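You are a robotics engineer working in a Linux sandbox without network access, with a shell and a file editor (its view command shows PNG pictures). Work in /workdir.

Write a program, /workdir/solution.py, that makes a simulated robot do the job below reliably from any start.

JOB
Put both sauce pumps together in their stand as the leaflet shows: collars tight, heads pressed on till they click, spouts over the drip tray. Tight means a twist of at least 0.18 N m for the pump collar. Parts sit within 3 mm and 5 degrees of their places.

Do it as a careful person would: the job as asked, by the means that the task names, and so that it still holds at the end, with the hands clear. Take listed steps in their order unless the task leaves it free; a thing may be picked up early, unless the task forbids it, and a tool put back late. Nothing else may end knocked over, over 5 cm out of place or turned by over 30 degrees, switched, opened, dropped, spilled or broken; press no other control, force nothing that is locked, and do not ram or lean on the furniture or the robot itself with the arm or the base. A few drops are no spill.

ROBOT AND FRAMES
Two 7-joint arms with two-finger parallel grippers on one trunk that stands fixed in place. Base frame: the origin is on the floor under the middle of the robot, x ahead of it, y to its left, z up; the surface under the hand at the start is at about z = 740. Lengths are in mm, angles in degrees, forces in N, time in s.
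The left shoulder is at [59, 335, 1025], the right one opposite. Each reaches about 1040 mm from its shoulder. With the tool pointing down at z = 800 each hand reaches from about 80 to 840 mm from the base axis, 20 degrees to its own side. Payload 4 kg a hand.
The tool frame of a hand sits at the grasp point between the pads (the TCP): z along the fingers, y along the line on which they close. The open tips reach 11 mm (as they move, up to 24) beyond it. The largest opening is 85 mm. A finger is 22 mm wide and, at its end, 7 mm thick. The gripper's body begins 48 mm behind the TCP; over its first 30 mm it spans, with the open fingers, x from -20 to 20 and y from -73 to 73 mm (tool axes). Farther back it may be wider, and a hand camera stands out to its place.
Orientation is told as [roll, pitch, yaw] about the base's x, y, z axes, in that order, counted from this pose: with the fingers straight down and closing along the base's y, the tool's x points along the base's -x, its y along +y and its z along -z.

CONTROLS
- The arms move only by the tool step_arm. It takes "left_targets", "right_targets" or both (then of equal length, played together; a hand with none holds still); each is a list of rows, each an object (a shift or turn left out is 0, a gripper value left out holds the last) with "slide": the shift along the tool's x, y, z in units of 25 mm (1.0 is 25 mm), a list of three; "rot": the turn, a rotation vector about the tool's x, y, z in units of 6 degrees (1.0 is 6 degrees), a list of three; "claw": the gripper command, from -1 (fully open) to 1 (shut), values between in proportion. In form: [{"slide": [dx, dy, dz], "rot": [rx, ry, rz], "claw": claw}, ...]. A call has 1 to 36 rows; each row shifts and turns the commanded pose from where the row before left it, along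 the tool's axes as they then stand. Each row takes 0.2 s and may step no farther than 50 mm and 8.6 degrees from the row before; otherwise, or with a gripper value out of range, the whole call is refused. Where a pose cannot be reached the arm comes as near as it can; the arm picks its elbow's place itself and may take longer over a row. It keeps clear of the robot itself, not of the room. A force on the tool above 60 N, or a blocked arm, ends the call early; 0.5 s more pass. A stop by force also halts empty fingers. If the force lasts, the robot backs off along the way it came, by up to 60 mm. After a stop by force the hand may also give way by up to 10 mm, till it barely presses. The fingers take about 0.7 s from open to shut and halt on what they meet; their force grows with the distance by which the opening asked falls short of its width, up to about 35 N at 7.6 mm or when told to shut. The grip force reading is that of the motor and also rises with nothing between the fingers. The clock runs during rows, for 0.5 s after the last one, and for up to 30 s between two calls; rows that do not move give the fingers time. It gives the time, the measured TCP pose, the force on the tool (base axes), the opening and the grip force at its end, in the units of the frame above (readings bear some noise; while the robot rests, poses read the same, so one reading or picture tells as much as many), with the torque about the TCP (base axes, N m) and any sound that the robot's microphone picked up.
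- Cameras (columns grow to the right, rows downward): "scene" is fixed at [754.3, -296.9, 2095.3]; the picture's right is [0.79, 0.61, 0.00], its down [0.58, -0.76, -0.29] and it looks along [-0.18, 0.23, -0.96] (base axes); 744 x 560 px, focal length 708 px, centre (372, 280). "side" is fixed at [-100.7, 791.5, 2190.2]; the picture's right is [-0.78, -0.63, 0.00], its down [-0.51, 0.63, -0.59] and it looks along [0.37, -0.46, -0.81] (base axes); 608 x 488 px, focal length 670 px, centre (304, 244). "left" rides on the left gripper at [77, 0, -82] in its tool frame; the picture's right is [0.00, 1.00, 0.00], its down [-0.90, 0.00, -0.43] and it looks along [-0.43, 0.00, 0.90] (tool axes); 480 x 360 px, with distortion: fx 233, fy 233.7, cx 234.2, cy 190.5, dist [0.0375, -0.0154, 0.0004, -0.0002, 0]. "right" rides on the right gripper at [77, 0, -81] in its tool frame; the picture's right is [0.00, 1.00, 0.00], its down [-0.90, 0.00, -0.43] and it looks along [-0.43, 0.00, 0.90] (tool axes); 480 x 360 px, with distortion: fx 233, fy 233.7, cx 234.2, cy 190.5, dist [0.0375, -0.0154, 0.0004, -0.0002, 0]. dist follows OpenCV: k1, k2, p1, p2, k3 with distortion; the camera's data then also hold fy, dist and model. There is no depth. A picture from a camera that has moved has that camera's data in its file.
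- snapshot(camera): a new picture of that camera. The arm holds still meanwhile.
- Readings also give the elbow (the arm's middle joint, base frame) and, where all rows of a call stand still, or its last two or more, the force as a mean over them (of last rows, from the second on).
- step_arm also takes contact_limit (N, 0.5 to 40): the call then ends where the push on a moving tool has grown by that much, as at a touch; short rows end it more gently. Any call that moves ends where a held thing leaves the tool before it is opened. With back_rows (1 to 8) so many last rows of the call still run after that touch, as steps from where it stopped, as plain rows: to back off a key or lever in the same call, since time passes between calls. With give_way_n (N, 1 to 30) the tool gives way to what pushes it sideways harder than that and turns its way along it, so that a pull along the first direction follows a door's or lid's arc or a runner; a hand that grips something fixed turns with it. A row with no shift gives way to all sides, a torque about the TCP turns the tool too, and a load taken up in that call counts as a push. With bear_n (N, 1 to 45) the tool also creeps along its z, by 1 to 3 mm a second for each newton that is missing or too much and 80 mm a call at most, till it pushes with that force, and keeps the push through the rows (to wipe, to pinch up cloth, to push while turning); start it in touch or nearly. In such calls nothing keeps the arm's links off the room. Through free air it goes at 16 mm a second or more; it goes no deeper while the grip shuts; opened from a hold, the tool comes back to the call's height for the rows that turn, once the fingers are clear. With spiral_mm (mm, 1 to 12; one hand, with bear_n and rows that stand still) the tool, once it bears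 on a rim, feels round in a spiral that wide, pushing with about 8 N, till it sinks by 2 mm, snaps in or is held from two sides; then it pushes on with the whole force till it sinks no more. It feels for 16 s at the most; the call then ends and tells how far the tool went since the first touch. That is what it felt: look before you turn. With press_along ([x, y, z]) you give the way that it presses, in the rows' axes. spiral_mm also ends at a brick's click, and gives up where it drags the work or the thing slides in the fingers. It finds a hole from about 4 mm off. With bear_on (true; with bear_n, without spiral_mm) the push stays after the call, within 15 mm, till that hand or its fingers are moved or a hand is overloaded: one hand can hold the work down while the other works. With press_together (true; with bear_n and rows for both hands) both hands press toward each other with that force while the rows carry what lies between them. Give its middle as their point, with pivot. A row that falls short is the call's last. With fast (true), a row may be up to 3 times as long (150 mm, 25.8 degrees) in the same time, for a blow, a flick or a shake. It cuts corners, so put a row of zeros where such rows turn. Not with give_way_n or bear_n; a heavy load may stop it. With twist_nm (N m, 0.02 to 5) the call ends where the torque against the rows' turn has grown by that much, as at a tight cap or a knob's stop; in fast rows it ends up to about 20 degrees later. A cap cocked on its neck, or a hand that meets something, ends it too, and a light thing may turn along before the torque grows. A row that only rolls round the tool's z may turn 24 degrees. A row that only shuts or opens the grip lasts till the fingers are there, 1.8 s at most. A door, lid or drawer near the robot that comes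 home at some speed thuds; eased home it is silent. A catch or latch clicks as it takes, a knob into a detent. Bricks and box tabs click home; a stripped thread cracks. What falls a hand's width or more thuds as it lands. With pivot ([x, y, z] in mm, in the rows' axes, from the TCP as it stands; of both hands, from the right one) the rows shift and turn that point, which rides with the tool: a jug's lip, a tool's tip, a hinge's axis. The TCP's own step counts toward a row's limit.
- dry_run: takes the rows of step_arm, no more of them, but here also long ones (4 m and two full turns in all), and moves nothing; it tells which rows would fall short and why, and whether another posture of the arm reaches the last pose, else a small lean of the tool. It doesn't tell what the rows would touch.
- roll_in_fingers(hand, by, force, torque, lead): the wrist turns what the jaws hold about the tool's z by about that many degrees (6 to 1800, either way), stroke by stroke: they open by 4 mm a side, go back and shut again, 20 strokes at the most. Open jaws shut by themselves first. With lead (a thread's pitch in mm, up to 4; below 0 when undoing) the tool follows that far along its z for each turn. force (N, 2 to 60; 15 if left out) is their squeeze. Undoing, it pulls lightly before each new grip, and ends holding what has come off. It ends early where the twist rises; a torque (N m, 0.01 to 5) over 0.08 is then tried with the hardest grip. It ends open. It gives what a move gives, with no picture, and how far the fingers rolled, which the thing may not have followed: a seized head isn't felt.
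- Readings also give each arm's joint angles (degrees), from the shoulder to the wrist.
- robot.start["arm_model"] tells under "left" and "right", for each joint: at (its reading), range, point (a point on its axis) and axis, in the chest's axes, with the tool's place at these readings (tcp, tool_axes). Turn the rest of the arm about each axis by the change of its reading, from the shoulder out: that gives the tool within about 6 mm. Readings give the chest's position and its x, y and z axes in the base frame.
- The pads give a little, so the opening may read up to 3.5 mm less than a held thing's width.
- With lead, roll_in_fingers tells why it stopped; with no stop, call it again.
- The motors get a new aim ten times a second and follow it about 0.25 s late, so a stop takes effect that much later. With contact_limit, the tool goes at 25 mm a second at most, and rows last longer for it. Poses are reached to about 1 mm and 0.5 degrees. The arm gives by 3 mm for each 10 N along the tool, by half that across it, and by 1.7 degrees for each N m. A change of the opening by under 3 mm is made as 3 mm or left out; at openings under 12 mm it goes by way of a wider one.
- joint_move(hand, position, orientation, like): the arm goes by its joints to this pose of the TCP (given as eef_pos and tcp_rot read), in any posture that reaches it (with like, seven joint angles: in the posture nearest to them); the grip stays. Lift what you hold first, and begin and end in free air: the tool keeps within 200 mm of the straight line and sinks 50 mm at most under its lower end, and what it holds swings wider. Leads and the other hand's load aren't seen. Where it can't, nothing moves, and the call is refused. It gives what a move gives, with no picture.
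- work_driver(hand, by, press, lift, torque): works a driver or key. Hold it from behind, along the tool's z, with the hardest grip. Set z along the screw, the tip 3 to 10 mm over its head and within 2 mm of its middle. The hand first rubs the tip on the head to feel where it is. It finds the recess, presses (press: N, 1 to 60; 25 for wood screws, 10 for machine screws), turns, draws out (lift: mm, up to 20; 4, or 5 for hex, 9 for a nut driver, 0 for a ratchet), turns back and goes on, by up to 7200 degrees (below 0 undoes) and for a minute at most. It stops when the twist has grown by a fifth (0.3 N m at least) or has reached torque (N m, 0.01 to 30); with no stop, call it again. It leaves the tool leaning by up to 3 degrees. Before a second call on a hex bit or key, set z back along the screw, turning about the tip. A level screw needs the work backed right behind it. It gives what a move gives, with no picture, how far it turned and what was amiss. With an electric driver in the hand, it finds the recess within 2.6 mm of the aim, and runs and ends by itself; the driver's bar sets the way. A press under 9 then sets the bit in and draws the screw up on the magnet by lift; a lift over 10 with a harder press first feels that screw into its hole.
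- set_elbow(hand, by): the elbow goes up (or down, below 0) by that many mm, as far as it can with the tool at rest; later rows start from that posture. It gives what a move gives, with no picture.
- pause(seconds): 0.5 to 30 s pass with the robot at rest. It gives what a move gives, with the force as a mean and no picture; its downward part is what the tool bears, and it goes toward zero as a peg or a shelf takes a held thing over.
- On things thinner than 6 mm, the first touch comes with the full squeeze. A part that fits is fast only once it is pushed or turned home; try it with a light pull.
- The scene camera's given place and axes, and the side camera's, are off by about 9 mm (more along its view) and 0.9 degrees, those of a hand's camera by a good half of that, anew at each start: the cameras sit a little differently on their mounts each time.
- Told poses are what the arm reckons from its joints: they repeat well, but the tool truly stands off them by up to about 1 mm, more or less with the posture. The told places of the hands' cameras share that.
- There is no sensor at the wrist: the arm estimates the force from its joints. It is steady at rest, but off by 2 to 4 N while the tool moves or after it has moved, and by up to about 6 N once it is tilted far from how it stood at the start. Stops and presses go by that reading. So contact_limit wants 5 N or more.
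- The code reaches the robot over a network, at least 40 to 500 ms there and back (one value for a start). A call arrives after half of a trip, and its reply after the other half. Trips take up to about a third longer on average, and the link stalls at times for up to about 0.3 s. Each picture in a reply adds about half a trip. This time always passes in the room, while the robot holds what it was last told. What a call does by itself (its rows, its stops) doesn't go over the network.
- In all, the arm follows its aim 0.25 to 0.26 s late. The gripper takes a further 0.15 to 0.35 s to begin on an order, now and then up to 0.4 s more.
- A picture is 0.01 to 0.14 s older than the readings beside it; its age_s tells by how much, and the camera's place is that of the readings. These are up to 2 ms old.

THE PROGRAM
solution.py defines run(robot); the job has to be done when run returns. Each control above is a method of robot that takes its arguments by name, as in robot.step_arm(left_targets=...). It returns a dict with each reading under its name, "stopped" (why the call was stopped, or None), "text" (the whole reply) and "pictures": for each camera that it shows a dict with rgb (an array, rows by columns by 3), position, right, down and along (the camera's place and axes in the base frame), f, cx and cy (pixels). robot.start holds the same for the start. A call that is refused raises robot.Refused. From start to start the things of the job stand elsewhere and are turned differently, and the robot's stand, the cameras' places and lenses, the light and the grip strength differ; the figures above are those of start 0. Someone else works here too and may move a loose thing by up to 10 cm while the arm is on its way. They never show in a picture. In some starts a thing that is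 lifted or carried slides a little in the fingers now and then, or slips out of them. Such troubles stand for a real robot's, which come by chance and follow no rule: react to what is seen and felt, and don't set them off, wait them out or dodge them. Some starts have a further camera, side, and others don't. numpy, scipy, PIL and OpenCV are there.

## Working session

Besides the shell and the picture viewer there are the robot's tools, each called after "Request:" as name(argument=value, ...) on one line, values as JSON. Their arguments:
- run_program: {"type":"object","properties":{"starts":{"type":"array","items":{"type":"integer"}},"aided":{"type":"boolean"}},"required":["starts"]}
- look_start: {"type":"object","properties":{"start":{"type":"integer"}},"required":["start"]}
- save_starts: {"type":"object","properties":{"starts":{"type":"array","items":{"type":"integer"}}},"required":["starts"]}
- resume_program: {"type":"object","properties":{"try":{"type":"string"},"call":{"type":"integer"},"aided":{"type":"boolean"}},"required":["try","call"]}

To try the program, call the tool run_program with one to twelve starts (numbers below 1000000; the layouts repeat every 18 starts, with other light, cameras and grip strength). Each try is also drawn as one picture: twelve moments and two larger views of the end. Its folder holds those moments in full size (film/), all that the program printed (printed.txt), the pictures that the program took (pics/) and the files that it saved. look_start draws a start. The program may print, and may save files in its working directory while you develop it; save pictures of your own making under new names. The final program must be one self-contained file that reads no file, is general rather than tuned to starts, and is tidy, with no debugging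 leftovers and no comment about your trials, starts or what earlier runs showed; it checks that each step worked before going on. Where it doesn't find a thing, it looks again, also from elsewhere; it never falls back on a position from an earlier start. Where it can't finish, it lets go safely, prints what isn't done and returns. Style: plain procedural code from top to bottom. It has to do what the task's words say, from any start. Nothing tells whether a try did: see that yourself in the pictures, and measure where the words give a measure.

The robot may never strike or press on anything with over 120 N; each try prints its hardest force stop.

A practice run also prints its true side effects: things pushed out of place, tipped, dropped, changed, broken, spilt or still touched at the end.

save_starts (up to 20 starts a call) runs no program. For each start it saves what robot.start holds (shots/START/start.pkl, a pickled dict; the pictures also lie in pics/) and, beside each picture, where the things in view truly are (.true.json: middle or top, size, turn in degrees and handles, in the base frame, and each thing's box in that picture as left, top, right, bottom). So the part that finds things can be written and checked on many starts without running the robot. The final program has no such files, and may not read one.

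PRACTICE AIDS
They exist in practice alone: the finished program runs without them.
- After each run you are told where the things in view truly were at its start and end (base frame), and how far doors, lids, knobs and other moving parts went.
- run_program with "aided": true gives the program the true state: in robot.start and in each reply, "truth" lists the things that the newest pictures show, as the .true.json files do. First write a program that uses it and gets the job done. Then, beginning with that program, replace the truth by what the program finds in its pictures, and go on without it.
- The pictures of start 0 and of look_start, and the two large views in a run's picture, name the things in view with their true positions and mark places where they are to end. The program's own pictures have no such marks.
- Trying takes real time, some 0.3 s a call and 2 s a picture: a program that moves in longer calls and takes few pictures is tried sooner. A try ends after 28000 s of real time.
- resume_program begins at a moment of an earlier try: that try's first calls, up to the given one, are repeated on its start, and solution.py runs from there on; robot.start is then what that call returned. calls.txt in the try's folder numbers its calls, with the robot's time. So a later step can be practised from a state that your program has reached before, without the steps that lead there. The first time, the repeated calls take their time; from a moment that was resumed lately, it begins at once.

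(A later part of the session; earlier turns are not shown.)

```bash
cd /workdir && ls && wc -l src/*.py && cat src/a_base.py src/b_arm.py
```

```text
__pycache__
bodies.pkl
body.py
build.sh
cal.pkl
cases.pkl
col.pkl
dev.py
exp1.py
exp2.py
exp3.py
f1.py
f10.py
f11.py
f12.py
f13.py
f14.py
f15.py
f16.py
f17.py
f18.py
f19.py
f2.py
f20.py
f21.py
f22.py
f23.py
f24.py
f25.py
f26.py
f27.py
f28.py
f29.py
f2s.py
f3.py
f30.py
f31.py
f32.py
f33.py
f34.py
f35.py
f36.py
f37.py
f38.py
f39.py
f4.py
f40.py
f41.py
f42.py
f43.py
f44.py
f45.py
f46.py
f47.py
f48.py
f5.py
f6.py
f7.py
f8.py
f9.py
fall.py
fing.pkl
force.json
force.off
force_late.json
g1.pkl
g1.py
g2.py
g3.pkl
g3.py
g4.py
geo.py
ih.pkl
lib0.py
lib1.py
mont.py
off.py
ortho.py
p1.py
par.sh
pics
prog.py
rec.py
res.py
runs
shots
solution.py
src
start0
sub.py
t1.py
t10.py
t10b.py
t11.py
t12.py
t13.py
t14.py
t15.py
t16.py
t17.py
t18.py
t19.py
t2.py
t20.py
t21.py
t22.py
t23.py
t24.py
t25.py
t26.py
t27.py
t28.py
t29.py
t3.py
t30.py
t31.py
t32.py
t33.py
t34.py
t35.py
t36.py
t37.py
t38.py
t39.py
t4.py
t40.py
t41.py
t5.py
t6.py
t7.py
t8.py
t9.py
tf.sh
tg.sh
trace.txt
tv.sh
v
vis.py
   76 src/a_base.py
  127 src/b_arm.py
  176 src/c_shape.py
  179 src/d_see.py
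  361 src/e_find.py
  382 src/f_plan.py
  681 src/g_job.py
 1982 total
"""Assembles the two sauce pumps in their stand, in the order of the leaflet.

Parts are found and measured by fitting their outlines to pictures of the hand cameras.
Lengths are in mm, angles in degrees; a pose is a 4 x 4 matrix in the base frame.
"""
import itertools

import cv2
import numpy as np
from scipy.spatial import cKDTree
from scipy.spatial.transform import Rotation

X, Y, Z = np.eye(3)
inv = np.linalg.inv
norm = np.linalg.norm

HANDS = ('left', 'right')
SIDE = {'left': 1, 'right': -1}
OTHER = {'left': 'right', 'right': 'left'}
SHOULDER = {hand: np.array([59, 335 * SIDE[hand], 1025]) for hand in HANDS}
UPPER_ARM, FOREARM, WRIST = 421, 314.5, 309.5       # the last is from the wrist to the TCP
TABLE = 740.0


class GiveUp(Exception):
    pass


# ---------------------------------------------------------------- poses

def unit(v):
    return v / (norm(v, axis=-1, keepdims=True) + 1e-12)


def shift(x=0.0, y=0.0, z=0.0):
    T = np.eye(4)
    T[:3, 3] = x, y, z
    return T


def turn(axis, degrees):
    T = np.eye(4)
    T[:3, :3] = cv2.Rodrigues(np.radians(degrees) * np.asarray(axis, float))[0]
    return T


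def frame(x_axis, z_axis, origin):
    T = shift(*origin)
    T[:3, :3] = np.stack([x_axis, np.cross(z_axis, x_axis), z_axis], 1)
    return T


def nudge(d):
    """The pose of a small motion: three shifts, then a rotation vector in degrees."""
    return shift(*d[:3]) @ turn(d[3:], 1)


def motion(T):
    """The inverse of nudge."""
    return np.r_[T[:3, 3], Rotation.from_matrix(T[:3, :3]).as_rotvec(degrees=True)]


def apply(T, points):
    return points @ T[:3, :3].T + T[:3, 3]


def angle(a, b):
    return np.degrees(np.arccos(np.clip((unit(a) * unit(b)).sum(-1), -1, 1)))


def lattice(*ranges):
    return np.array(list(itertools.product(*ranges)), float)


DOWN = turn(Y, 180)

# ---------------------------------------------------------------- arms

robot = None
reading = {}    # the newest readings
aim = {}        # the pose that each hand has been told to take
replies = []    # the text of every reply
bias = {hand: np.eye(4) for hand in HANDS}      # how each arm stands off its told poses
room = dict(clutter=np.zeros((0, 3)), wall=-480.0)      # till the room has been mapped, the wall is taken to be close


def call(name, **arguments):
    reading.update(getattr(robot, name)(**arguments))
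    replies.append(reading['text'])
    return reading


def tool(hand):
    T = shift(*reading[hand + '_eef_pos'])
    T[:3, :3] = Rotation.from_euler('xyz', reading[hand + '_tcp_rot'], degrees=True).as_matrix()
    return bias[hand] @ T @ DOWN


def forearm(hand, point, along):
    """Elbow, stretch of the arm and direction of the forearm, with the elbow up."""
    shoulder, wrist = SHOULDER[hand], point - WRIST * along
    stretch = norm(wrist - shoulder, axis=-1, keepdims=True)
    out = (wrist - shoulder) / stretch
    ahead = np.minimum((UPPER_ARM ** 2 - FOREARM ** 2 + stretch ** 2) / (2 * stretch), UPPER_ARM - 1)
    elbow = shoulder + ahead * out + np.sqrt(UPPER_ARM ** 2 - ahead ** 2) * unit(Z - out[..., 2:] * out)
    return elbow, stretch[..., 0], unit(wrist - elbow)


def wrist_roll(hand, T):
    direction = forearm(hand, T[..., :3, 3], T[..., :3, 2])[2]
    x, y = (direction * T[..., :3, 0]).sum(-1), (direction * T[..., :3, 1]).sum(-1)
    return (90 - np.degrees(np.arctan2(-x, y))) % 360 - 180


def pose_with_roll(hand, point, along, roll):
    hinge = unit(np.cross(forearm(hand, point, along)[2], along))
    return frame(hinge, along, point) @ turn(Z, roll + 90)


def rows_through(start, poses, step=40.0, swing=8.0):
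    rows = []
    for goal in poses:
        d = motion(inv(start) @ goal)
        count = int(max(1, np.ceil(norm(d[:3]) / step), np.ceil(norm(d[3:]) / swing)))
        for i in range(count):
            slide = d[:3] @ turn(d[3:], i / count)[:3, :3] / count
            rows.append({'slide': (slide / 25).tolist(), 'rot': (d[3:] / count / 6).tolist()})
        start = goal
    return rows


def move(hand, *poses, step=40.0, **options):
    """Goes through the poses on straight lines; returns why the arm stopped early, or None."""
    rows = rows_through(aim[hand], poses, step) + [{}]
    for i in range(0, len(rows), 36):
        stopped = call('step_arm', **{hand + '_targets': rows[i:i + 36]}, **options)['stopped']
        if stopped:
            break
    error = motion(inv(poses[-1]) @ tool(hand))
    if stopped or 'bear_n' in options or norm(error[:3]) > 3 or norm(error[3:]) > 2:
        aim[hand] = tool(hand)
    else:
        aim[hand] = poses[-1] @ nudge(0.3 * error)
    return stopped


def set_fingers(hand, width):
    call('step_arm', **{hand + '_targets': [{'claw': float(np.clip(1 - 2 * width / 85, -1, 1))}, {}]})
    return reading[hand + '_width']


def at_least(values, limit):
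    """The values along a way, raised to a line between the first and the last of them, each cut down to the limit."""
    return np.maximum(values, np.linspace(*np.minimum(values[[0, -1]], limit), len(values)))


def sweep(hand, start, goal, roll=None):
    """Poses on the way to a goal, turning the way round that the wrist allows; roll is its angle at the start.

    The way is nearly straight, but the wrist keeps away from the shoulder, stays bent and swivels evenly.
    """
    rolls = wrist_roll(hand, start), wrist_roll(hand, goal)
    if roll is not None:
        rolls = rolls[0] + 360 * round((roll - rolls[0]) / 360), rolls[1]
    count = int(2 + max(norm(goal[:3, 3] - start[:3, 3]) / 34, abs(rolls[1] - rolls[0]) / 6.5,
                        angle(start[:3, 2], goal[:3, 2]) / 5))
    alongs = unit(np.linspace(start[:3, 2], goal[:3, 2], count))
    wrists = np.linspace(start[:3, 3], goal[:3, 3], count) - WRIST * alongs
    x, y, _ = (wrists - SHOULDER[hand]).T
    wrists[:, 0] += np.sqrt((at_least(np.hypot(x, y), 300) ** 2 - y ** 2).clip(0)) - abs(x)
    ahead, sideways = forearm(hand, wrists, 0)[2], unit(np.cross(Z, wrists - SHOULDER[hand]))
    down = np.cross(sideways, ahead)
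    bends = np.radians(at_least(angle(ahead, alongs), 35))[:, None]
    swivels = np.linspace(*np.arctan2((alongs * sideways).sum(1), (alongs * down).sum(1))[[0, -1]], count)[:, None]
    alongs = np.cos(bends) * ahead + np.sin(bends) * (np.cos(swivels) * down + np.sin(swivels) * sideways)
    return [pose_with_roll(hand, *pose) for pose in zip(wrists + WRIST * alongs, alongs, np.linspace(*rolls, count))][1:]


def strain(hand, T):
    """How near each of the poses lies to the limits of the arm, and its elbow to the wall; infinite beyond them."""
    elbow, stretch, direction = forearm(hand, T[..., :3, 3], T[..., :3, 2])
    bend, roll = angle(direction, T[..., :3, 2]), abs(wrist_roll(hand, T))
    spare = elbow[..., 1] - room['wall'] - 60 * (1 + T[..., 2, 2])      # it strays farther when the hand leans
    over = np.array([(stretch - 680) / 25, (bend - 85) / 10, (35 - bend) / 12, (roll - 100) / 25, (100 - spare) / 15])
    within = (280 < stretch) & (stretch < 728) & (bend < 106) & (roll < 160) & (spare > 70)
    return np.where(within, (over.clip(0) ** 2).sum(0) + roll / 200, np.inf)


def in_reach(hand, poses):
    rows = rows_through(aim[hand], poses, 5000, 360)
    try:
        return 'fall short' not in robot.dry_run(**{hand + '_targets': rows})['text']
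    except robot.Refused:
        return False


def keep_elbow_up(hand):
    T = tool(hand)
    off = np.array(reading[hand + '_elbow']) - forearm(hand, T[:3, 3], T[:3, 2])[0]
    if norm(off) > 70 or off[1] * SIDE[hand] > (15 if reading[hand + '_elbow'][1] < -370 else 40):
        call('set_elbow', hand=hand, by=max(-off[2], 0) + 10)
        aim[hand] = tool(hand)
```

```bash
cd /workdir && cat src/c_shape.py src/d_see.py
```

```text
# ---------------------------------------------------------------- shapes

def box(width, depth, bottom, top, x=0.0, y=0.0, edges='tbs', hole=None):
    """A solid; edges names those that show in pictures: top, bottom, sides."""
    return dict(T=shift(x, y, (bottom + top) / 2), half=np.array([width, depth, top - bottom]) / 2,
                round=False, edges=edges, hole=hole)


def rod(radius, bottom, top, x=0.0, y=0.0, edges='tbs', hole=None):
    return dict(box(2 * radius, 2 * radius, bottom, top, x, y, edges, hole), round=True)


def pipe(radius, start, end):
    start, end = np.array(start, float), np.array(end, float)
    return dict(rod(radius, 0, norm(end - start), edges='s'), T=frame(X, unit(end - start), (start + end) / 2))


def rectangle(width, depth, z, x=0.0, y=0.0):
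    return box(width, depth, z, z, x, y, 't')


def line(a, b, gap):
    count = max(2, int(norm(b - a) / gap))
    return a + np.outer(np.arange(count) + 0.5, b - a) / count, np.tile(unit(b - a), (count, 1))


def creases(solid, gap):
    """Points on the sharp edges of a solid, with the directions of these edges."""
    a, b, c = solid['half']
    levels = [z for z, name in ((c, 't'), (-c, 'b')) if name in solid['edges']]
    pieces = []
    if solid['round']:
        t = np.linspace(0, 2 * np.pi, max(12, int(2 * np.pi * a / gap)), endpoint=False)
        ring = np.c_[np.cos(t), np.sin(t), 0 * t]
        pieces += [(a * ring + z * Z, np.cross(Z, ring)) for z in levels]
    else:
        corners = np.array([[a, b, 0], [-a, b, 0], [-a, -b, 0], [a, -b, 0]])
        for i, corner in enumerate(corners):
            pieces += [line(corner + z * Z, corners[i - 1] + z * Z, gap) for z in levels]
            if 's' in solid['edges']:
                pieces.append(line(corner - c * Z, corner + c * Z, gap))
    return [(apply(solid['T'], p), t @ solid['T'][:3, :3].T) for p, t in pieces]


def filling(solid, gap, inset):
    """A lattice of points through a solid, kept back from its outer faces by inset."""
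    half = np.maximum(solid['half'] - inset, 0)
    steps = [np.linspace(-h, h, 1 + int(np.ceil(2 * h / gap))) for h in half]
    points = np.stack(np.meshgrid(*steps), -1).reshape(-1, 3)
    if solid['round']:
        points[:, :2] *= (abs(points[:, :2]).max(1) / (norm(points[:, :2], axis=1) + 1e-9))[:, None]
    points = apply(solid['T'], points)
    if solid['hole']:
        hole = solid['hole']
        local = abs(apply(inv(hole['T']), points)) / (hole['half'] + 1e-6)
        across = norm(local[:, :2], axis=1) if hole['round'] else local[:, :2].max(1)
        points = points[(across >= 1) | (local[:, 2] > 1)]
    return points


def spread(points, count=60):
    """So many of the points, each as far as can be from those before it."""
    chosen, distance = [0], np.inf
    while len(chosen) < count:
        distance = np.minimum(distance, norm(points - points[chosen[-1]], axis=1))
        chosen.append(distance.argmax())
    return points[chosen]


def shape(solids, gap=2.0, ball=False):
    holes = [s['hole'] or box(0, 0, 0, 0) for s in solids]
    pieces = [piece for s in solids for q in (s, s['hole']) if q for piece in creases(q, gap)]
    both = solids + holes
    inside = np.vstack([filling(s, max(3, s['half'].max() / 12), 2) for s in solids])
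    whole = np.vstack([filling(s, max(5, s['half'].max() / 7), 0) for s in solids])
    return dict(solids=solids, gap=gap, ball=ball, creases=pieces,
                into=inv(np.array([s['T'] for s in both])), half=np.array([s['half'] for s in both]),
                round=np.array([s['round'] for s in both]),
                inside=spread(inside), bulk=whole, middle=whole.mean(0),
                corners=np.vstack([apply(s['T'], s['half'] * lattice(*[(-1, 1)] * 3)) for s in solids]))


def hidden(model, points, eye):
    """Which points the model hides from the eye; both are given in the model's frame."""
    count = len(model['solids'])
    half = (model['half'] + np.repeat([-0.08, 0.08], count)[:, None]).clip(0)[:, None]
    p = points @ model['into'][:, :3, :3].transpose(0, 2, 1) + model['into'][:, None, :3, 3]
    d = (model['into'][:, :3, :3] @ eye + model['into'][:, :3, 3])[:, None] - p + 1e-9
    near, far = -p / d - half / abs(d), -p / d + half / abs(d)
    a = d[..., 0] ** 2 + d[..., 1] ** 2
    b = (p[..., 0] * d[..., 0] + p[..., 1] * d[..., 1]) / a
    root = np.sqrt((b * b - (p[..., 0] ** 2 + p[..., 1] ** 2 - half[..., 0] ** 2) / a).clip(0))
    circle = model['round'][:, None]
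    enter = np.maximum(np.where(circle, -b - root, np.maximum(near[..., 0], near[..., 1])), near[..., 2]).clip(0)
    leave = np.minimum(np.where(circle, -b + root, np.minimum(far[..., 0], far[..., 1])), far[..., 2]).clip(None, 1)
    in_hole = np.minimum(leave[:count], leave[count:]) - np.maximum(enter[:count], enter[count:])
    return (leave[:count] - enter[:count] - in_hole.clip(0) > 1e-4).any(0)


def clearance(model, points):
    """How far each of the points, given in the model's frame, lies outside it; holes count as filled."""
    count = len(model['solids'])
    p = abs(points @ model['into'][:count, :3, :3].transpose(0, 2, 1) + model['into'][:count, None, :3, 3])
    p[model['round'][:count], :, :2] = norm(p[model['round'][:count], :, :2], axis=2, keepdims=True) * [1, 0]
    p -= model['half'][:count, None]
    return (norm(p.clip(0), axis=2) + p.max(2).clip(None, 0)).min(0)


def outline(model, eye):
    """The model's edges as the eye sees them: points and directions."""
    if model['ball']:
        along = unit(eye)
        facing = frame(unit(np.cross(along, X + 0.01 * Y)), along, (0, 0, 0))
        return creases(dict(rod(7, 0, 0, edges='t'), T=facing), 1.5)[0]
    pieces = list(model['creases'])
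    for solid, into in zip(model['solids'], model['into']):
        if solid['round'] and 's' in solid['edges']:
            radius, _, half = solid['half']
            x, y, _ = apply(into, eye)
            for sign in (1, -1):
                t = np.arctan2(y, x) + sign * np.arccos(min(1, radius / np.hypot(x, y)))
                ends = apply(solid['T'], np.array([[radius * np.cos(t), radius * np.sin(t), z] for z in (-half, half)]))
                pieces.append(line(*ends, model['gap']))
    points, directions = (np.vstack(column) for column in zip(*pieces))
    seen = ~hidden(model, points, eye)
    return points[seen], directions[seen]


def fingertip(width):
    """How far the fingers reach beyond the TCP."""
    return np.sqrt(57.5 ** 2 - (np.clip(width, 0, 86) / 2 - 5.5) ** 2) - 33


def gripper(shut, opened):
    """The space that the hand takes while its fingers go between two openings; the first nine boxes show in its pictures."""
    tip, inner, outer = fingertip(shut), shut / 2, opened / 2
    back = fingertip(opened)
    fingers = [box(across, outer + out - inner + inward, rear, front, y=side * (outer + out + inner - inward) / 2)
               for across, inward, out, rear, front in ((22, 0, 7, back - 7, tip), (22, 0, 13, back - 38, tip - 7),
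                                                        (39, np.clip(inner - 7, 0, 8), 15, back - 55, tip - 38),
                                                        (27, 0, 31, back - 68, tip - 44))
               for side in (1, -1)]
    return fingers + [box(39, 2 * min(outer + 48, 73), -95, back - 68), box(76, 88, -150, -85),
                      box(26, 60, -120, -76, x=-45), box(62, 34, -112, -73, x=69),
                      box(135, 100, -180, -143, x=18), box(104, 104, -370, -150)]


POCKET_X, POCKET_Y, TRAY_Y = 48.0, 37.2, -53.8
JAR = shape([box(54, 74, 0, 78, hole=box(48.7, 69.5, 3, 78))], 3)
SHAPE = {
    'stand': shape([box(181, 163.6, 0, 8.3, edges='t'), rectangle(155.3, 46.5, 12.2, 0, TRAY_Y),
                    box(159.3, 51.4, 8.3, 12.2, 0, TRAY_Y, '', box(151.4, 42.7, 8.3, 12.2, 0, TRAY_Y, 'b'))] +
                   [s for x in (-POCKET_X, POCKET_X) for s in (
                       box(66.1, 86, 8.3, 45, x, POCKET_Y, hole=box(56.2, 76, 8.3, 45, x, POCKET_Y, 'b')),
                       rectangle(59.7, 79.5, 45, x, POCKET_Y), rectangle(65.1, 16.9, 8.4, x, -16.9))], 4),
    'strawberry jar': JAR,
    'chocolate jar': JAR,
    'lid': shape([box(47, 67, 0, 6), box(58, 78, 6, 8.3, edges='tb'), rod(15.6, 8.3, 24, hole=rod(12, 0, 24))]),
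    'barrel': shape([rod(10.9, 0, 85), rod(15, 85, 93, hole=rod(8.7, 85, 93, edges='t'))]),
    'ball': shape([rod(6, -5, 5, edges='')], ball=True),
    'plunger': shape([rod(6.4, 0, 13), rod(5.8, 13, 62.8, edges='s'), rod(13.5, 62.8, 66.5),
                      rod(5.6, 66.5, 91), rod(4, 91, 102)]),
    'collar': shape([rod(21, 0, 26.6, hole=rod(7, 0, 26.6, edges='t'))]),
    'head': shape([rod(11.7, 0, 22), rod(17, 22, 26.3), pipe(3.8, (0, -11.7, 17), (0, -83.6, 14.3)),
                   pipe(3.8, (0, -83.6, 14.3), (0, -85.5, 4.2))]),
    'tray': shape([box(149.3, 39.8, 0, 17), rectangle(141.4, 34.6, 17)], 3),
    'top of jar': shape([rectangle(48.7, 69.5, 78)]),
    'top of collar': shape([rod(7, 26.6, 26.6, edges='t')], 1.5),
    'top of tray': shape([rectangle(130, 27, 17), rectangle(130, 33, 17)]),
}
for hand in HANDS:
    out = 65 * SIDE[hand]
    SHAPE[hand + ' mat'] = shape([box(329, 209, 0, 10, edges='t'), rod(9, 10, 14, 15, -out, 't', rod(6, 10, 14, 15, -out, 't')),
                                  rod(16, 10, 38, 15, out, 'ts', rod(12, 10, 38, 15, out, 't')),
                                  rod(12.5, 10, 38, 15, 0, 'ts', rod(8, 10, 38, 15, 0, 't'))], 3)

# ---------------------------------------------------------------- pictures

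mount = {}      # each hand camera's pose in its tool frame


def make_view(picture, hand, tool_pose, width):
    K = np.array([[picture['f'], 0, picture['cx']], [0, picture.get('fy', picture['f']), picture['cy']], [0, 0, 1]])
    rgb = np.asarray(picture['rgb'], np.uint8)
    maps = cv2.initUndistortRectifyMap(K, np.array(picture.get('dist', np.zeros(5)), float), None, K,
                                       rgb.shape[1::-1], cv2.CV_32FC1)
    rgb = cv2.remap(rgb, *maps, cv2.INTER_CUBIC, borderMode=cv2.BORDER_REPLICATE)
    smooth = cv2.GaussianBlur(rgb.astype(np.float32), (0, 0), 0.6)
    mixed = smooth @ np.array([[0.33, 0.8, 0.4], [0.34, -0.8, 0.4], [0.33, 0, -0.8]], np.float32)
    gx, gy = cv2.Scharr(mixed, -1, 1, 0, scale=1 / 32), cv2.Scharr(mixed, -1, 0, 1, scale=1 / 32)
    tensor = np.dstack([(gx * gx).sum(2), (gx * gy).sum(2), (gy * gy).sum(2)])
    tensor /= (cv2.GaussianBlur(smooth.mean(2), (0, 0), 8)[..., None] + 30) ** 2
    told = shift(*picture['position'])
    told[:3, :3] = Rotation.from_matrix(np.array([picture[k] for k in ('right', 'down', 'along')]).T).as_matrix()
    mount.setdefault(hand, inv(tool_pose) @ told)
    lines = np.dstack([tensor[..., 0] - tensor[..., 2], 2 * tensor[..., 1]])
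    lines = cv2.GaussianBlur(lines / (norm(lines, axis=2, keepdims=True) + 0.03 ** 2), (0, 0), 1.0)
    return dict(hand=hand, K=K, own=np.eye(4), tool=tool_pose, rgb=rgb, tensor=tensor, lines=lines,
                fingers=shape(gripper(width, width + 1)[:9], 1000))


def camera(view):
    return view['tool'] @ mount[view['hand']] @ view['own']


def project(view, points):
    """Pixels of points given in the camera's frame."""
    K = view['K']
    return points[..., :2] / np.maximum(points[..., 2:], 1) * [K[0, 0], K[1, 1]] + K[:2, 2]


def sample(image, pixels, how=cv2.INTER_LINEAR):
    return cv2.remap(image, pixels.astype(np.float32), None, how)


def body(kind, pose):
    return dict(kind=kind, T=pose, edges=0)


def middle(thing):
    return apply(thing['T'], SHAPE[thing['kind']]['middle'])


def bulk(thing):
    return apply(thing['T'], SHAPE[thing['kind']]['bulk'])


def visible_edges(view, thing, others=()):
    """The thing's edge points that the view shows: in its own frame, as pixels, and their normals there."""
    cam = camera(view)
    relative = inv(cam) @ thing['T']
    points, directions = outline(SHAPE[thing['kind']], inv(relative)[:3, 3])
    pixels = project(view, apply(relative, points))
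    keep = (pixels > 4).all(1) & (pixels < np.array(view['rgb'].shape[1::-1]) - 5).all(1)
    if 'unknown' in view:
        keep[keep] = view['unknown'][tuple(np.rint(pixels[keep]).astype(int).T[::-1])] > 0
    covers = [(view['fingers'], view['tool'])] + [(SHAPE[o['kind']], o['T']) for o in others if o is not thing]
    for model, pose in covers:
        if keep.any():
            keep[keep] = ~hidden(model, apply(inv(pose) @ thing['T'], points[keep]), apply(inv(pose), cam[:3, 3]))
    keep = np.flatnonzero(keep)
    keep = keep[np.sort(np.unique(np.rint(pixels[keep] / 1.4) @ [1, 1000], return_index=True)[1])]
    points, pixels = points[keep], pixels[keep]
    along = unit(project(view, apply(relative, points + 0.1 * directions[keep])) - pixels)
    return points, pixels, along[:, ::-1] * [1, -1]


def match_edges(view, pixels, normals, blur):
    """For each pixel, how far along its normal the picture has an edge, and how surely."""
    steps = np.arange(-int(3 * blur + 2), int(3 * blur + 2) + 0.1, 0.5)
    J = sample(view['tensor'], pixels[:, None] + steps[:, None] * normals[:, None], cv2.INTER_CUBIC)
    nx, ny = normals[:, :1], normals[:, 1:]
    across = J[..., 0] * nx ** 2 + 2 * J[..., 1] * nx * ny + J[..., 2] * ny ** 2
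    strength = (across - 4 * (J[..., 0] + J[..., 2] - across)).clip(0)[:, 1:-1]
    g = np.sqrt(across.clip(1e-9))
    a, b, c = g[:, :-2], g[:, 1:-1], g[:, 2:]
    peak = (b > a) & (b >= c)
    place = steps[1:-1] + np.where(peak, 0.25 * (a - c) / np.minimum(a - 2 * b + c, -1e-9), 0)
    weight = peak * strength / (strength + 0.02 ** 2) * np.exp(-0.5 * (place / blur) ** 2)
    total = weight.sum(1)
    return (weight * place).sum(1) / (total + 1e-9), total


def edge_equations(view, thing, others, blur):
    """Pixel errors of a thing's edges, their weights, and how they change as the thing or the camera moves."""
    points, pixels, normals = visible_edges(view, thing, others)
    if len(points) < 5:
        return np.zeros(0), np.zeros(0), np.zeros((0, 6)), np.zeros((0, 6))
    errors, sureness = match_edges(view, pixels, normals, blur)
    relative = inv(camera(view)) @ thing['T']
    seen = apply(relative, points)
    g = normals * view['K'].diagonal()[:2] / seen[:, 2:]
    g = np.c_[g, -(g * seen[:, :2]).sum(1) / seen[:, 2]]
    h = g @ relative[:3, :3]
    return (errors, sureness, np.c_[h, np.radians(np.cross(points, h))], -np.c_[g, np.radians(np.cross(seen, g))])


def fit(thing, views, blurs, slack, others=(), home=None, about=None):
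    """Moves a thing onto its edges in the views and returns the share of its outline that they bear out.

    slack tells how far (mm and degrees, in the frame about) it is expected to lie from the pose home.
    """
    home = thing['T'] if home is None else home
    M = inv(shift(*middle(thing)) if about is None else about) @ thing['T']
    carry = np.block([[M[:3, :3], np.radians(np.cross(M[:3, 3], M[:3, :3], axisb=0).T)], [np.zeros((3, 3)), M[:3, :3]]])
    prior = carry.T @ np.diag(1 / np.array(slack, float) ** 2) @ carry
    support = 0.0
    for blur in blurs:
        errors, sureness, J, _ = (np.concatenate(c) for c in zip(*(edge_equations(v, thing, others, blur) for v in views)))
        if len(errors) < 8:
            return 0.0
        weights = sureness / (sureness + 0.15) / (0.6 + 0.3 * blur) ** 2
        pull = J.T @ (weights * errors) + prior @ motion(inv(thing['T']) @ home)
        thing['T'] = thing['T'] @ nudge(np.linalg.solve(J.T @ (J * weights[:, None]) + prior, pull))
        support, thing['edges'] = np.minimum(sureness, 1).mean(), len(errors)
    return support


def shifted_pixels(view, points, shifts):
    """Pixels (shift, point) of points in the base frame under each of the shifts."""
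    into = view['K'] @ inv(camera(view))[:3]
    a, b = (points @ into[:, :3].T + into[:, 3]).astype(np.float32), (shifts @ into[:, :3].T).astype(np.float32)
    depth = np.maximum(a[:, 2] + b[:, 2:], 1)
    return cv2.merge([(a[:, i] + b[:, i:i + 1]) / depth for i in (0, 1)])


def edge_scores(thing, views, shifts, others=(), most=70):
    """How well the thing's edges lie along those of the views, under each of the shifts."""
    total, count = np.zeros(len(shifts)), 20
    for view in views:
        points, _, normals = visible_edges(view, thing, others)
        if len(points) > 5:
            every = 1 + len(points) // most
            points, (nx, ny) = points[::every], normals[::every].T
            lines = sample(view['lines'], shifted_pixels(view, apply(thing['T'], points), shifts))
            total += lines.reshape(len(shifts), -1) @ np.c_[nx * nx - ny * ny, 2 * nx * ny].ravel().astype(np.float32)
            count += len(points)
    return total / count


def calibrate(views, stand):
    """Fits the stand together with the cameras' mounts, the arms' biases and each view's own small error."""
    homes = [stand['T']] + [mount[hand] for hand in HANDS] + [np.eye(4)] * (2 + len(views))
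    poses = homes[:5] + [view['own'] for view in views]
    told = [view['tool'] for view in views]
    slacks = [(20, 20, 0.5, 0.2, 0.2, 5)] + [(4, 4, 8, 0.4, 0.4, 0.4)] * 2 + [(1, 1, 0.5, 0.01, 0.01, 0.01)] * 2
    prior = 1 / np.ravel(slacks + [(0.4, 0.4, 0.4, 0.06, 0.06, 0.06)] * len(views)) ** 2
    for blur in (1, 1, 1, 0.7, 0.7, 0.7):
        A = np.diag(prior)
        b = prior * np.concatenate([motion(inv(pose) @ home) for pose, home in zip(poses, homes)])
        for i, view in enumerate(views, 5):
            errors, sureness, by_stand, by_camera = edge_equations(view, stand, (), blur)
            weights = sureness / (sureness + 0.15) / (1 + 0.5 * blur) ** 2
            J = np.c_[by_stand, by_camera, -by_stand[:, :3] @ stand['T'][:3, :3].T, 0 * by_stand[:, 3:], by_camera]
            side = HANDS.index(view['hand'])
            at = (6 * np.array([[0], [1 + side], [3 + side], [i]]) + np.arange(6)).ravel()
            A[np.ix_(at, at)] += J.T @ (J * weights[:, None])
            b[at] += J.T @ (weights * errors)
        poses = [pose @ nudge(d) for pose, d in zip(poses, np.linalg.solve(A, b).reshape(-1, 6))]
        stand['T'] = poses[0]
        mount.update(zip(HANDS, poses[1:3]))
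        bias.update(zip(HANDS, poses[3:5]))
        for view, T, own in zip(views, told, poses[5:]):
            view.update(tool=bias[view['hand']] @ T, own=own)


def spot(stand, view):
    """Where a view that may be well off its told place shows the stand: the support and the pose."""
    shifts = lattice(np.arange(-24, 25, 2), np.arange(-24, 25, 2), np.arange(-10, 11, 5))
    tries = []
    for yaw in (-2, 0, 2):
        seen = body('stand', stand['T'] @ turn(Z, yaw))
        seen['T'] = shift(*shifts[edge_scores(seen, [view], shifts, most=200).argmax()]) @ seen['T']
        tries.append((fit(seen, [view], (2, 1.5, 1.5, 1, 1, 1, 0.7, 0.7), (5, 5, 5, 0.6, 0.6, 2)), seen['T']))
    return max(tries, key=lambda t: t[0])
```

```bash
cd /workdir && cat src/e_find.py
```

```text
# ---------------------------------------------------------------- colours

# Each material's red against green, blue against green and brightness, as logarithms and
# relative to the wood of the table; then the spreads of the three.
PAINTS = {
    'wood': [(0, 0, 0, 0.04, 0.07, 0.4)],
    'mat': [(-0.32, 0.38, 0, 0.022, 0.022, 0.45)],
    'grey': [(-0.235, 0.335, -0.3, 0.022, 0.025, 0.9), (-0.235, 0.33, -1.7, 0.06, 0.06, 0.5)],
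    'cream': [(-0.21, 0.28, 0.25, 0.025, 0.03, 0.45)],
    'red': [(1.3, 0.35, -1.9, 0.45, 0.25, 0.7), (0.3, 0.33, -0.7, 0.3, 0.07, 0.5)],
    'brown': [(0.33, -0.08, -1.5, 0.14, 0.12, 0.6), (-0.03, 0.2, -0.8, 0.1, 0.07, 0.4)],
    'blue': [(-0.75, 0.85, -0.5, 0.22, 0.2, 0.5)],
}
wood = {}       # the table's colour in each camera
backdrop = []   # views of the table with the parts left out


def balance_white(view):
    light = np.log(view['rgb'][:230:2, ::2].reshape(-1, 3) + 4.0)
    red, green, blue = light.T
    light = light[(red - green > 0.1) & (green - blue > 0.25) & (green > 3.6)]
    wood[view['hand']] = np.median(light - light[:, 1:2], 0) + np.median(light[:, 1])


def leave_out(view, solids):
    """Marks the pixels of these solids, given by their corners in the base frame, as showing nothing."""
    free = np.ones_like(paints(view)['any'])
    for corners in apply(inv(camera(view)), solids).reshape(-1, 8, 3):
        if corners[:, 2].max() > 20:
            cv2.fillConvexPoly(free, cv2.convexHull(np.int32(project(view, corners) / 2)), 0)
    return dict(view, paints={name: free * share for name, share in paints(view).items()})


def paints(view):
    """For each material, how likely each pixel shows it (at half size); 'any' is 0 where the hand is in the way."""
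    if 'paints' not in view:
        light = np.log(cv2.pyrDown(view['rgb'].astype(np.float32)) + 4) - wood[view['hand']]
        tint = light @ np.array([[1, 0, 0], [-1, -1, 1], [0, 1, 0]])
        likely = {name: sum((1 + (((tint - row[:3]) / row[3:]) ** 2).sum(2) / 4) ** -4 / np.prod(row[3:]) for row in rows)
                  for name, rows in PAINTS.items()}
        share = {name: (p / sum(likely.values())).astype(np.float32) for name, p in likely.items()}
        share.update(any=np.ones_like(share['red']), ground=share['wood'] + share['mat'],
                     pale=share['grey'] + share['cream'] + 0.4 * share['brown'])
        share['any'][:3] = 0
        view['paints'] = {name: share[name] * share['any'] for name in ('any', 'ground', 'mat', 'red', 'brown', 'blue', 'pale')}
        view.update(leave_out(view, apply(view['tool'], view['fingers']['corners'])))
    return view['paints']


def paint_share(views, paint, points, shifts):
    """For each shift and point, the share of the views that show this material there."""
    found, seen = np.zeros((len(shifts), len(points)), np.float32), 0.2
    for view in views:
        pixels = shifted_pixels(view, points, shifts) / 2
        found = found + sample(paints(view)[paint], pixels)
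        seen = seen + sample(paints(view)['any'], pixels)
    return found / seen


# ---------------------------------------------------------------- finding things

# Each kind's material, the turn about its z that changes nothing, and the ways it can lie (turns about x and y).
KINDS = {
    'stand': ('pale', 360, [(0, 0)]),
    'left mat': ('mat', 360, [(0, 0)]),
    'right mat': ('mat', 360, [(0, 0)]),
    'strawberry jar': ('red', 180, [(0, 0), (90, 0), (0, 90), (180, 0)]),
    'chocolate jar': ('brown', 180, [(0, 0), (90, 0), (0, 90), (180, 0)]),
    'tray': ('pale', 180, [(0, 0), (90, 0), (180, 0)]),
    'lid': ('pale', 180, [(0, 0), (180, 0)]),
    'head': ('pale', 360, [(0, 0), (180, 0), (0, 76), (0, -76)]),
    'barrel': ('pale', 0, [(0, 0), (87, 0), (180, 0)]),
    'collar': ('pale', 0, [(0, 0), (90, 0), (180, 0)]),
    'plunger': ('pale', 0, [(0, 0), (84, 0)]),
    'ball': ('blue', 0, [(0, 0)]),
}
FLAT = ('stand', 'left mat', 'right mat')
things = []     # all that has been found, the stand first; a part that is in its place has 'placed'
BLURS = (1.5, 1.5, 1, 1, 0.7, 0.7)
FLUSH = (2, 2, 0.05, 0.02, 0.02, 2)     # the slack of a thing whose height is known and that stands straight
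CELL, CORNER, FAR_CORNER = 5.0, np.array([180, -570, TABLE + 5]), (870, 540)    # the grid over the table
FARTHEST = 805  # how far ahead the hand cameras see the table well


def resting(kind, rest):
    """The pose of a thing that lies in this way with its middle over the origin."""
    thing = body(kind, turn(X, rest[0]) @ turn(Y, rest[1]))
    return shift(*-middle(thing)[:2], -bulk(thing)[:, 2].min()) @ thing['T']


def surroundings(thing):
    """Points within a thing, and points just beside it as seen from above."""
    inside = apply(thing['T'], SHAPE[thing['kind']]['inside'])
    points = np.vstack([bulk(thing)[::3] + 11 * turn(Z, a)[:3, 0] for a in range(0, 360, 45)])
    points = points[cKDTree(bulk(thing)[:, :2]).query(points[:, :2])[0] > 8]
    return inside, spread(points)


def guesses(kind, rest, volume, count):
    """The poses at which the form of a kind best fills a volume of its material."""
    found = []
    margin = 44
    padded = np.pad(volume, ((0, 0), (margin, margin), (margin, margin)))
    layers, rows, columns = volume.shape
    pose = resting(kind, rest)
    inside, beside = surroundings(body(kind, pose))
    period = KINDS[kind][1] if rest[0] % 180 == rest[1] == 0 else 360
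    radius = min(norm(inside[:, :2], axis=1).max(), 110)
    yaws = np.linspace(0, period, 1 + int(np.radians(period) * radius / 7), endpoint=False)
    for yaw in range(-10, 11, 2) if 'mat' in kind else yaws:
        score = np.zeros((rows, columns), np.float32)
        for points, weight in ((inside, 1 / 60), (beside, -0.6 / 60)):
            cells = np.rint(apply(turn(Z, yaw), points) / CELL).astype(int) + [margin, margin, 0]
            score += weight * sum(padded[min(k, layers - 1), i:i + rows, j:j + columns] for i, j, k in cells)
        for i, j in np.argwhere((score >= cv2.dilate(score, np.ones((5, 5)))) & (score > max(0.15, 0.4 * score.max()))):
            found.append((score[i, j], shift(*CORNER + CELL * np.array([i, j, 0])) @ turn(Z, yaw) @ pose))
    kept, forms = [], []
    for _, pose in sorted(found, key=lambda f: -f[0])[:30 * count]:
        form = apply(pose, SHAPE[kind]['inside'])
        if len(kept) < count and all(norm(form - other, axis=1).mean() > 13 for other in forms):
            kept.append(body(kind, pose))
            forms.append(form)
    return kept


def showing(views, thing, most=4):
    """The views that show the thing best."""
    points = apply(thing['T'], SHAPE[thing['kind']]['inside'])
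    shares = [sample(paints(v)['any'], shifted_pixels(v, points, np.zeros((1, 3))) / 2).mean() for v in views]
    worth = [share / norm(camera(v)[:3, 3] - points.mean(0)) for share, v in zip(shares, views)]
    return [views[i] for i in np.argsort(worth)[::-1][:most] if shares[i] > 0.3]


def colour_match(thing, views):
    inside, beside = (paint_share(views, KINDS[thing['kind']][0], p, np.zeros((1, 3))).mean() for p in surroundings(thing))
    return inside - 0.5 * beside


def loose(some):
    return [t for t in some if not t.get('placed') and t['kind'] not in FLAT]


def overlap(thing, others):
    """Whether the thing would lie within one of the others or within the table."""
    points = apply(thing['T'], SHAPE[thing['kind']]['inside'])
    return points[:, 2].min() < TABLE - 4 or any(
        (clearance(SHAPE[o['kind']], apply(inv(o['T']), points)) < 0).mean() > (0.12 if loose([o]) else 0.35) for o in others)


def turned(thing, rotation):
    """The thing turned about its middle by a rotation vector of the base frame; a ball always counts as upright."""
    spin = turn(rotation, thing['kind'] != 'ball')
    return body(thing['kind'], shift(*middle(thing)) @ spin @ shift(*-middle(thing)) @ thing['T'])


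def on_table(T):
    return frame(unit(T[:3, 0] * [1, 1, 0]), Z, (T[0, 3], T[1, 3], TABLE))


def ground(points, margin=0):
    """The height of the table, or of a mat or the stand's base on it that is taken as wider by margin, under each of the points."""
    heights = np.full(len(points), TABLE)
    for thing in things:
        if thing['kind'] in FLAT:
            half = SHAPE[thing['kind']]['half'][0]
            heights[(abs(apply(inv(thing['T']), points)[:, :2]) < half[:2] + margin).all(1)] = TABLE + 2 * half[2]
    return heights


def would_topple(thing, others):
    """Whether the thing's middle lies beside all the points at which something bears it; a head's weight isn't in its middle."""
    points = bulk(thing)
    gaps = np.min([points[:, 2] - ground(points, 4)] + [clearance(SHAPE[o['kind']], apply(inv(o['T']), points)) for o in others], 0)
    feet = cv2.convexHull(np.float32(points[gaps < max(gaps.min(), 0) + 2.2, :2]))
    return thing['kind'] != 'head' and cv2.pointPolygonTest(feet, middle(thing)[:2], True) < -6


def fit_loose(thing, views, slack, others):
    """Fits a loose thing. Where it can, it rests on the table or a mat, and level unless it lies across a mat's edge."""
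    kind, support = thing['kind'], fit(thing, views, BLURS, slack, others)
    up = thing['T'][2, :3]
    level = turned(thing, np.degrees(np.cross(thing['T'][:3, :3] @ np.rint(up), Z)))
    heights, under = bulk(level)[:, 2] - bulk(level)[:, 2].min(), ground(bulk(level))
    base = under.min() if kind == 'head' else ground(middle(level)[None])
    flat = (abs(up).max() if KINDS[kind][1] == 180 else abs(up[2])) > (0.97 if kind == 'tray' else 0.99)
    flat = flat and (base + heights + 1 > under).all()
    rested = level if flat and kind != 'ball' else body(kind, thing['T'])
    feet, doubt = (middle(rested)[None] - 7 * Z, 7) if kind == 'ball' else (bulk(rested), 3)
    height = min((min(feet[:, 2] - ground(feet, margin)) for margin in (0, -doubt, doubt)), key=abs)
    ray = middle(rested) - camera(views[0])[:3, 3]
    if abs(height) < 9:
        rested['T'] = shift(*-height * ray / ray[2]) @ rested['T']
        resting_support = fit(rested, views, BLURS[1:], FLUSH if flat else (2, 2, 0.1, 1, 1, 2), others)
        if resting_support > support - 0.15:
            thing.update(rested)
            return resting_support
    return support - 0.1


def neighbours(thing, reach, but=None):
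    return [t for t in things if t is not thing and t is not but and norm(middle(t) - middle(thing)) < reach]


def settle(tries, views, reach=9):
    """Of rough poses of a thing, the one that the views bear out best after a fit."""
    shifts = lattice(np.linspace(-reach, reach, 11), np.linspace(-reach, reach, 11), (-5, 0, 5))
    ranked = []
    for thing in tries:
        scores = edge_scores(thing, showing(views, thing), shifts)
        ranked.append((scores.max(), body(thing['kind'], shift(*shifts[scores.argmax()]) @ thing['T'])))
    best = dict(score=0, edges=0)
    for _, thing in sorted(ranked, key=lambda r: -r[0])[:4]:
        seen_in, near = showing(views, thing), neighbours(thing, 150)
        if not seen_in:
            continue
        if thing['kind'] in FLAT:
            support = fit(thing, seen_in, BLURS, (4, 4, 0.3, 0.05, 0.05, 4), near, on_table(thing['T']))
        else:
            support = fit_loose(thing, seen_in, (4, 4, 4, 4, 4, 4), near) - 0.25 * would_topple(thing, near)
        before = paint_share(backdrop, KINDS[thing['kind']][0], surroundings(thing)[0], np.zeros((1, 3))).mean()
        before *= np.clip(edge_scores(thing, showing(backdrop, thing), np.zeros((1, 3)), near)[0] / 0.25, 0, 1)
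        enough = min(thing['edges'] / (40 if thing['kind'] == 'ball' else 120), 1)
        thing['score'] = 0 if overlap(thing, near) else enough * (support + 0.3 * colour_match(thing, seen_in) - 0.5 * before)
        best = max(best, thing, key=lambda t: t['score'])
    return best


def wobbles(thing, size):
    """The thing turned both ways and, unless it always lies flat, tilted to six sides."""
    if thing['kind'] in FLAT:
        return [turned(thing, a * Z) for a in np.linspace(-size, size, 10) / 3]
    return [turned(thing, size * axis) for axis in [turn(Z, a)[:3, 0] for a in range(0, 360, 60)] + [Z / 2, -Z / 2]]


def lookalikes(thing):
    """The thing turned over in the ways that leave its outline much the same."""
    x, y = thing['T'][:3, :2].T
    return [turned(thing, rotation) for rotation in [180 * x, 180 * y] + [90 * x, -90 * x] * ('jar' in thing['kind'])]


def polish(best, views):
    for _ in range(3):
        better = settle(wobbles(best, 7), views, 6) if best['score'] else best
        if better['score'] < best['score'] + 0.03:
            break
        best = better
    return best


def disc(size):
    return cv2.getStructuringElement(cv2.MORPH_ELLIPSE, (size, size))


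def paint_volume(views, paint, layers=22):
    """The share of a material in a grid over the table: layers, then x, then y."""
    rows, columns = (np.arange(a, b, CELL) for a, b in zip(CORNER, FAR_CORNER))
    shifts = lattice(CORNER[2] + CELL * np.arange(layers), rows, [0])[:, [1, 2, 0]]
    return paint_share(views, paint, lattice([0], columns, [0]), shifts).reshape(layers, len(rows), -1)


def footprints(shape_of_map):
    """A map of the table with 1 where a known part stands, or the stand as long as there is no backdrop."""
    covered = np.zeros(shape_of_map, np.uint8)
    for other in things:
        if other['kind'] not in FLAT[0 if backdrop else 1:]:
            cv2.fillConvexPoly(covered, cv2.convexHull(np.int32(np.rint((bulk(other) - CORNER)[:, 1::-1] / CELL))), 1)
    return covered


def table_edges(views):
    """The grid cells of the table's near, right and left edges."""
    bare = paint_volume(views, 'ground', 1)[0] > 0.6
    near = np.argmax(bare.mean(1) > 0.4)
    across = np.flatnonzero(np.convolve(bare[near:near + 80].mean(0) > 0.4, np.ones(7), 'same') > 3.5)
    return near, across[0], across[-1]


def clutter_map(views):
    """Where something big that is no part of the job stands on the table."""
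    bare = np.max([paint_volume([v], 'ground', 1)[0] for v in views], 0) > 0.5
    covered = np.uint8(~bare & (cv2.dilate(footprints(bare.shape), disc(5)) == 0))
    return covered & cv2.dilate(cv2.morphologyEx(covered, cv2.MORPH_OPEN, disc(19)), disc(11))


def worth(thing, belief=1):
    """How much speaks for a find; belief (up to 1) tells how likely it is to lie otherwise than upright."""
    return thing['score'] and max(thing['score'] - 0.45, 0.001) * thing['edges'] ** 0.5 * (1 if thing['T'][2, 2] > 0.7 else belief)


def search(kind, volume, views, belief):
    """The best find of a kind in a volume of its material."""
    volume = volume * (1 - footprints(volume.shape[1:]))
    if 'mat' in kind:
        volume *= SIDE[kind.split()[0]] * np.arange(CORNER[1], FAR_CORNER[1], CELL) > 0
    upright, *fallen = KINDS[kind][2]
    tries = guesses(kind, upright, volume, 6 if kind in FLAT else 40)
    best = polish(settle(tries, views), views)

    def better(others):
        return max(best, polish(settle(others, views), views), key=lambda t: worth(t, belief))

    if best['score'] < 0.8 and kind != 'ball':
        best = better([t for thing in tries[:8] for t in wobbles(thing, 22 if kind == 'collar' else 13)])
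    for rest in fallen:
        if best['score'] - 0.45 < 0.6 * belief:
            best = better(guesses(kind, rest, volume, 10))
    return better(lookalikes(best)) if best['score'] and best['T'][2, 2] < 0.7 else best


def edge_density(view):
    density = cv2.GaussianBlur(cv2.pyrDown(norm(view['lines'], axis=2)), (0, 0), 2)
    return dict(view, paints=dict(paints(view), edges=density * paints(view)['any']))


def unexplained(view, but=None):
    """The view without the edges of the known things."""
    unknown = np.ones(view['rgb'].shape[:2], np.uint8)
    for thing in (t for t in things if t is not but):
        for pixel in visible_edges(view, thing, neighbours(thing, 200, but))[1]:
            cv2.circle(unknown, np.rint(pixel).astype(int), 2, 0, -1)
    return dict(view, lines=view['lines'] * unknown[..., None], unknown=unknown)


def suspects(views, count):
    """The places with the most edges that are new and belong to no known thing."""
    now, before = (paint_volume([edge_density(v) for v in some], 'edges') for some in (map(unexplained, views), backdrop))
    new = cv2.GaussianBlur((now - before).clip(0).max(0), (0, 0), 3) * room['open']
    peaks = np.argwhere((new >= cv2.dilate(new, disc(21))) & (new > 0))
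    return [CORNER + CELL * np.r_[peak, 0] for peak in sorted(peaks, key=lambda peak: -new[tuple(peak)])[:count]]


def attitudes(kind):
    """Poses over the origin in which a part may lie or lean."""
    period, rests = KINDS[kind][1:]
    leans = [np.add(rest, lean) for rest in rests for lean in ((0, 0), (20, 0), (-20, 0), (0, 20), (0, -20))]
    for rest in leans if period else lattice(range(0, 181 * (kind != 'ball') + 1, 15), [0]):
        straight = rest[0] % 180 == rest[1] == 0
        for yaw in range(0, (period or 1) if straight else 360, 12):
            yield turn(Z, yaw) @ resting(kind, rest)


def evidence(thing):
    return thing['score'] and (thing['score'] - 0.35) * thing['edges']


def comb(kind, place, views, tries):
    """The best find of a kind round a place, by its edges alone; tries are poses that are already thought of."""
    views = [unexplained(v) for v in views]
    blurred = [dict(v, lines=cv2.GaussianBlur(v['lines'], (0, 0), 2), unknown=1 + v['unknown'])
               for v in showing(views, body(kind, shift(*place)), 3)]
    on_stand = clearance(SHAPE['stand'], apply(inv(things[0]['T']), place[None]))[0] < 30
    shifts = lattice(range(-44, 45, 4), range(-44, 45, 4), (1, 9) + (45, 90) * int(on_stand))
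    ranked = []
    for pose in attitudes(kind):
        thing = body(kind, shift(*place[:2], TABLE) @ pose)
        scores = edge_scores(thing, blurred, shifts, most=50)
        ranked.append((scores.max(), body(kind, shift(*shifts[scores.argmax()]) @ thing['T'])))
    more = [thing for _, thing in sorted(ranked, key=lambda r: -r[0])[:60] if not overlap(thing, neighbours(thing, 150))]
    best = polish(max((settle(some, views, 6) for some in (tries, more[:8], more[8:16], more[16:24])), key=evidence), views)
    return max(best, polish(settle(lookalikes(best), views), views), key=evidence) if best['score'] else best
```

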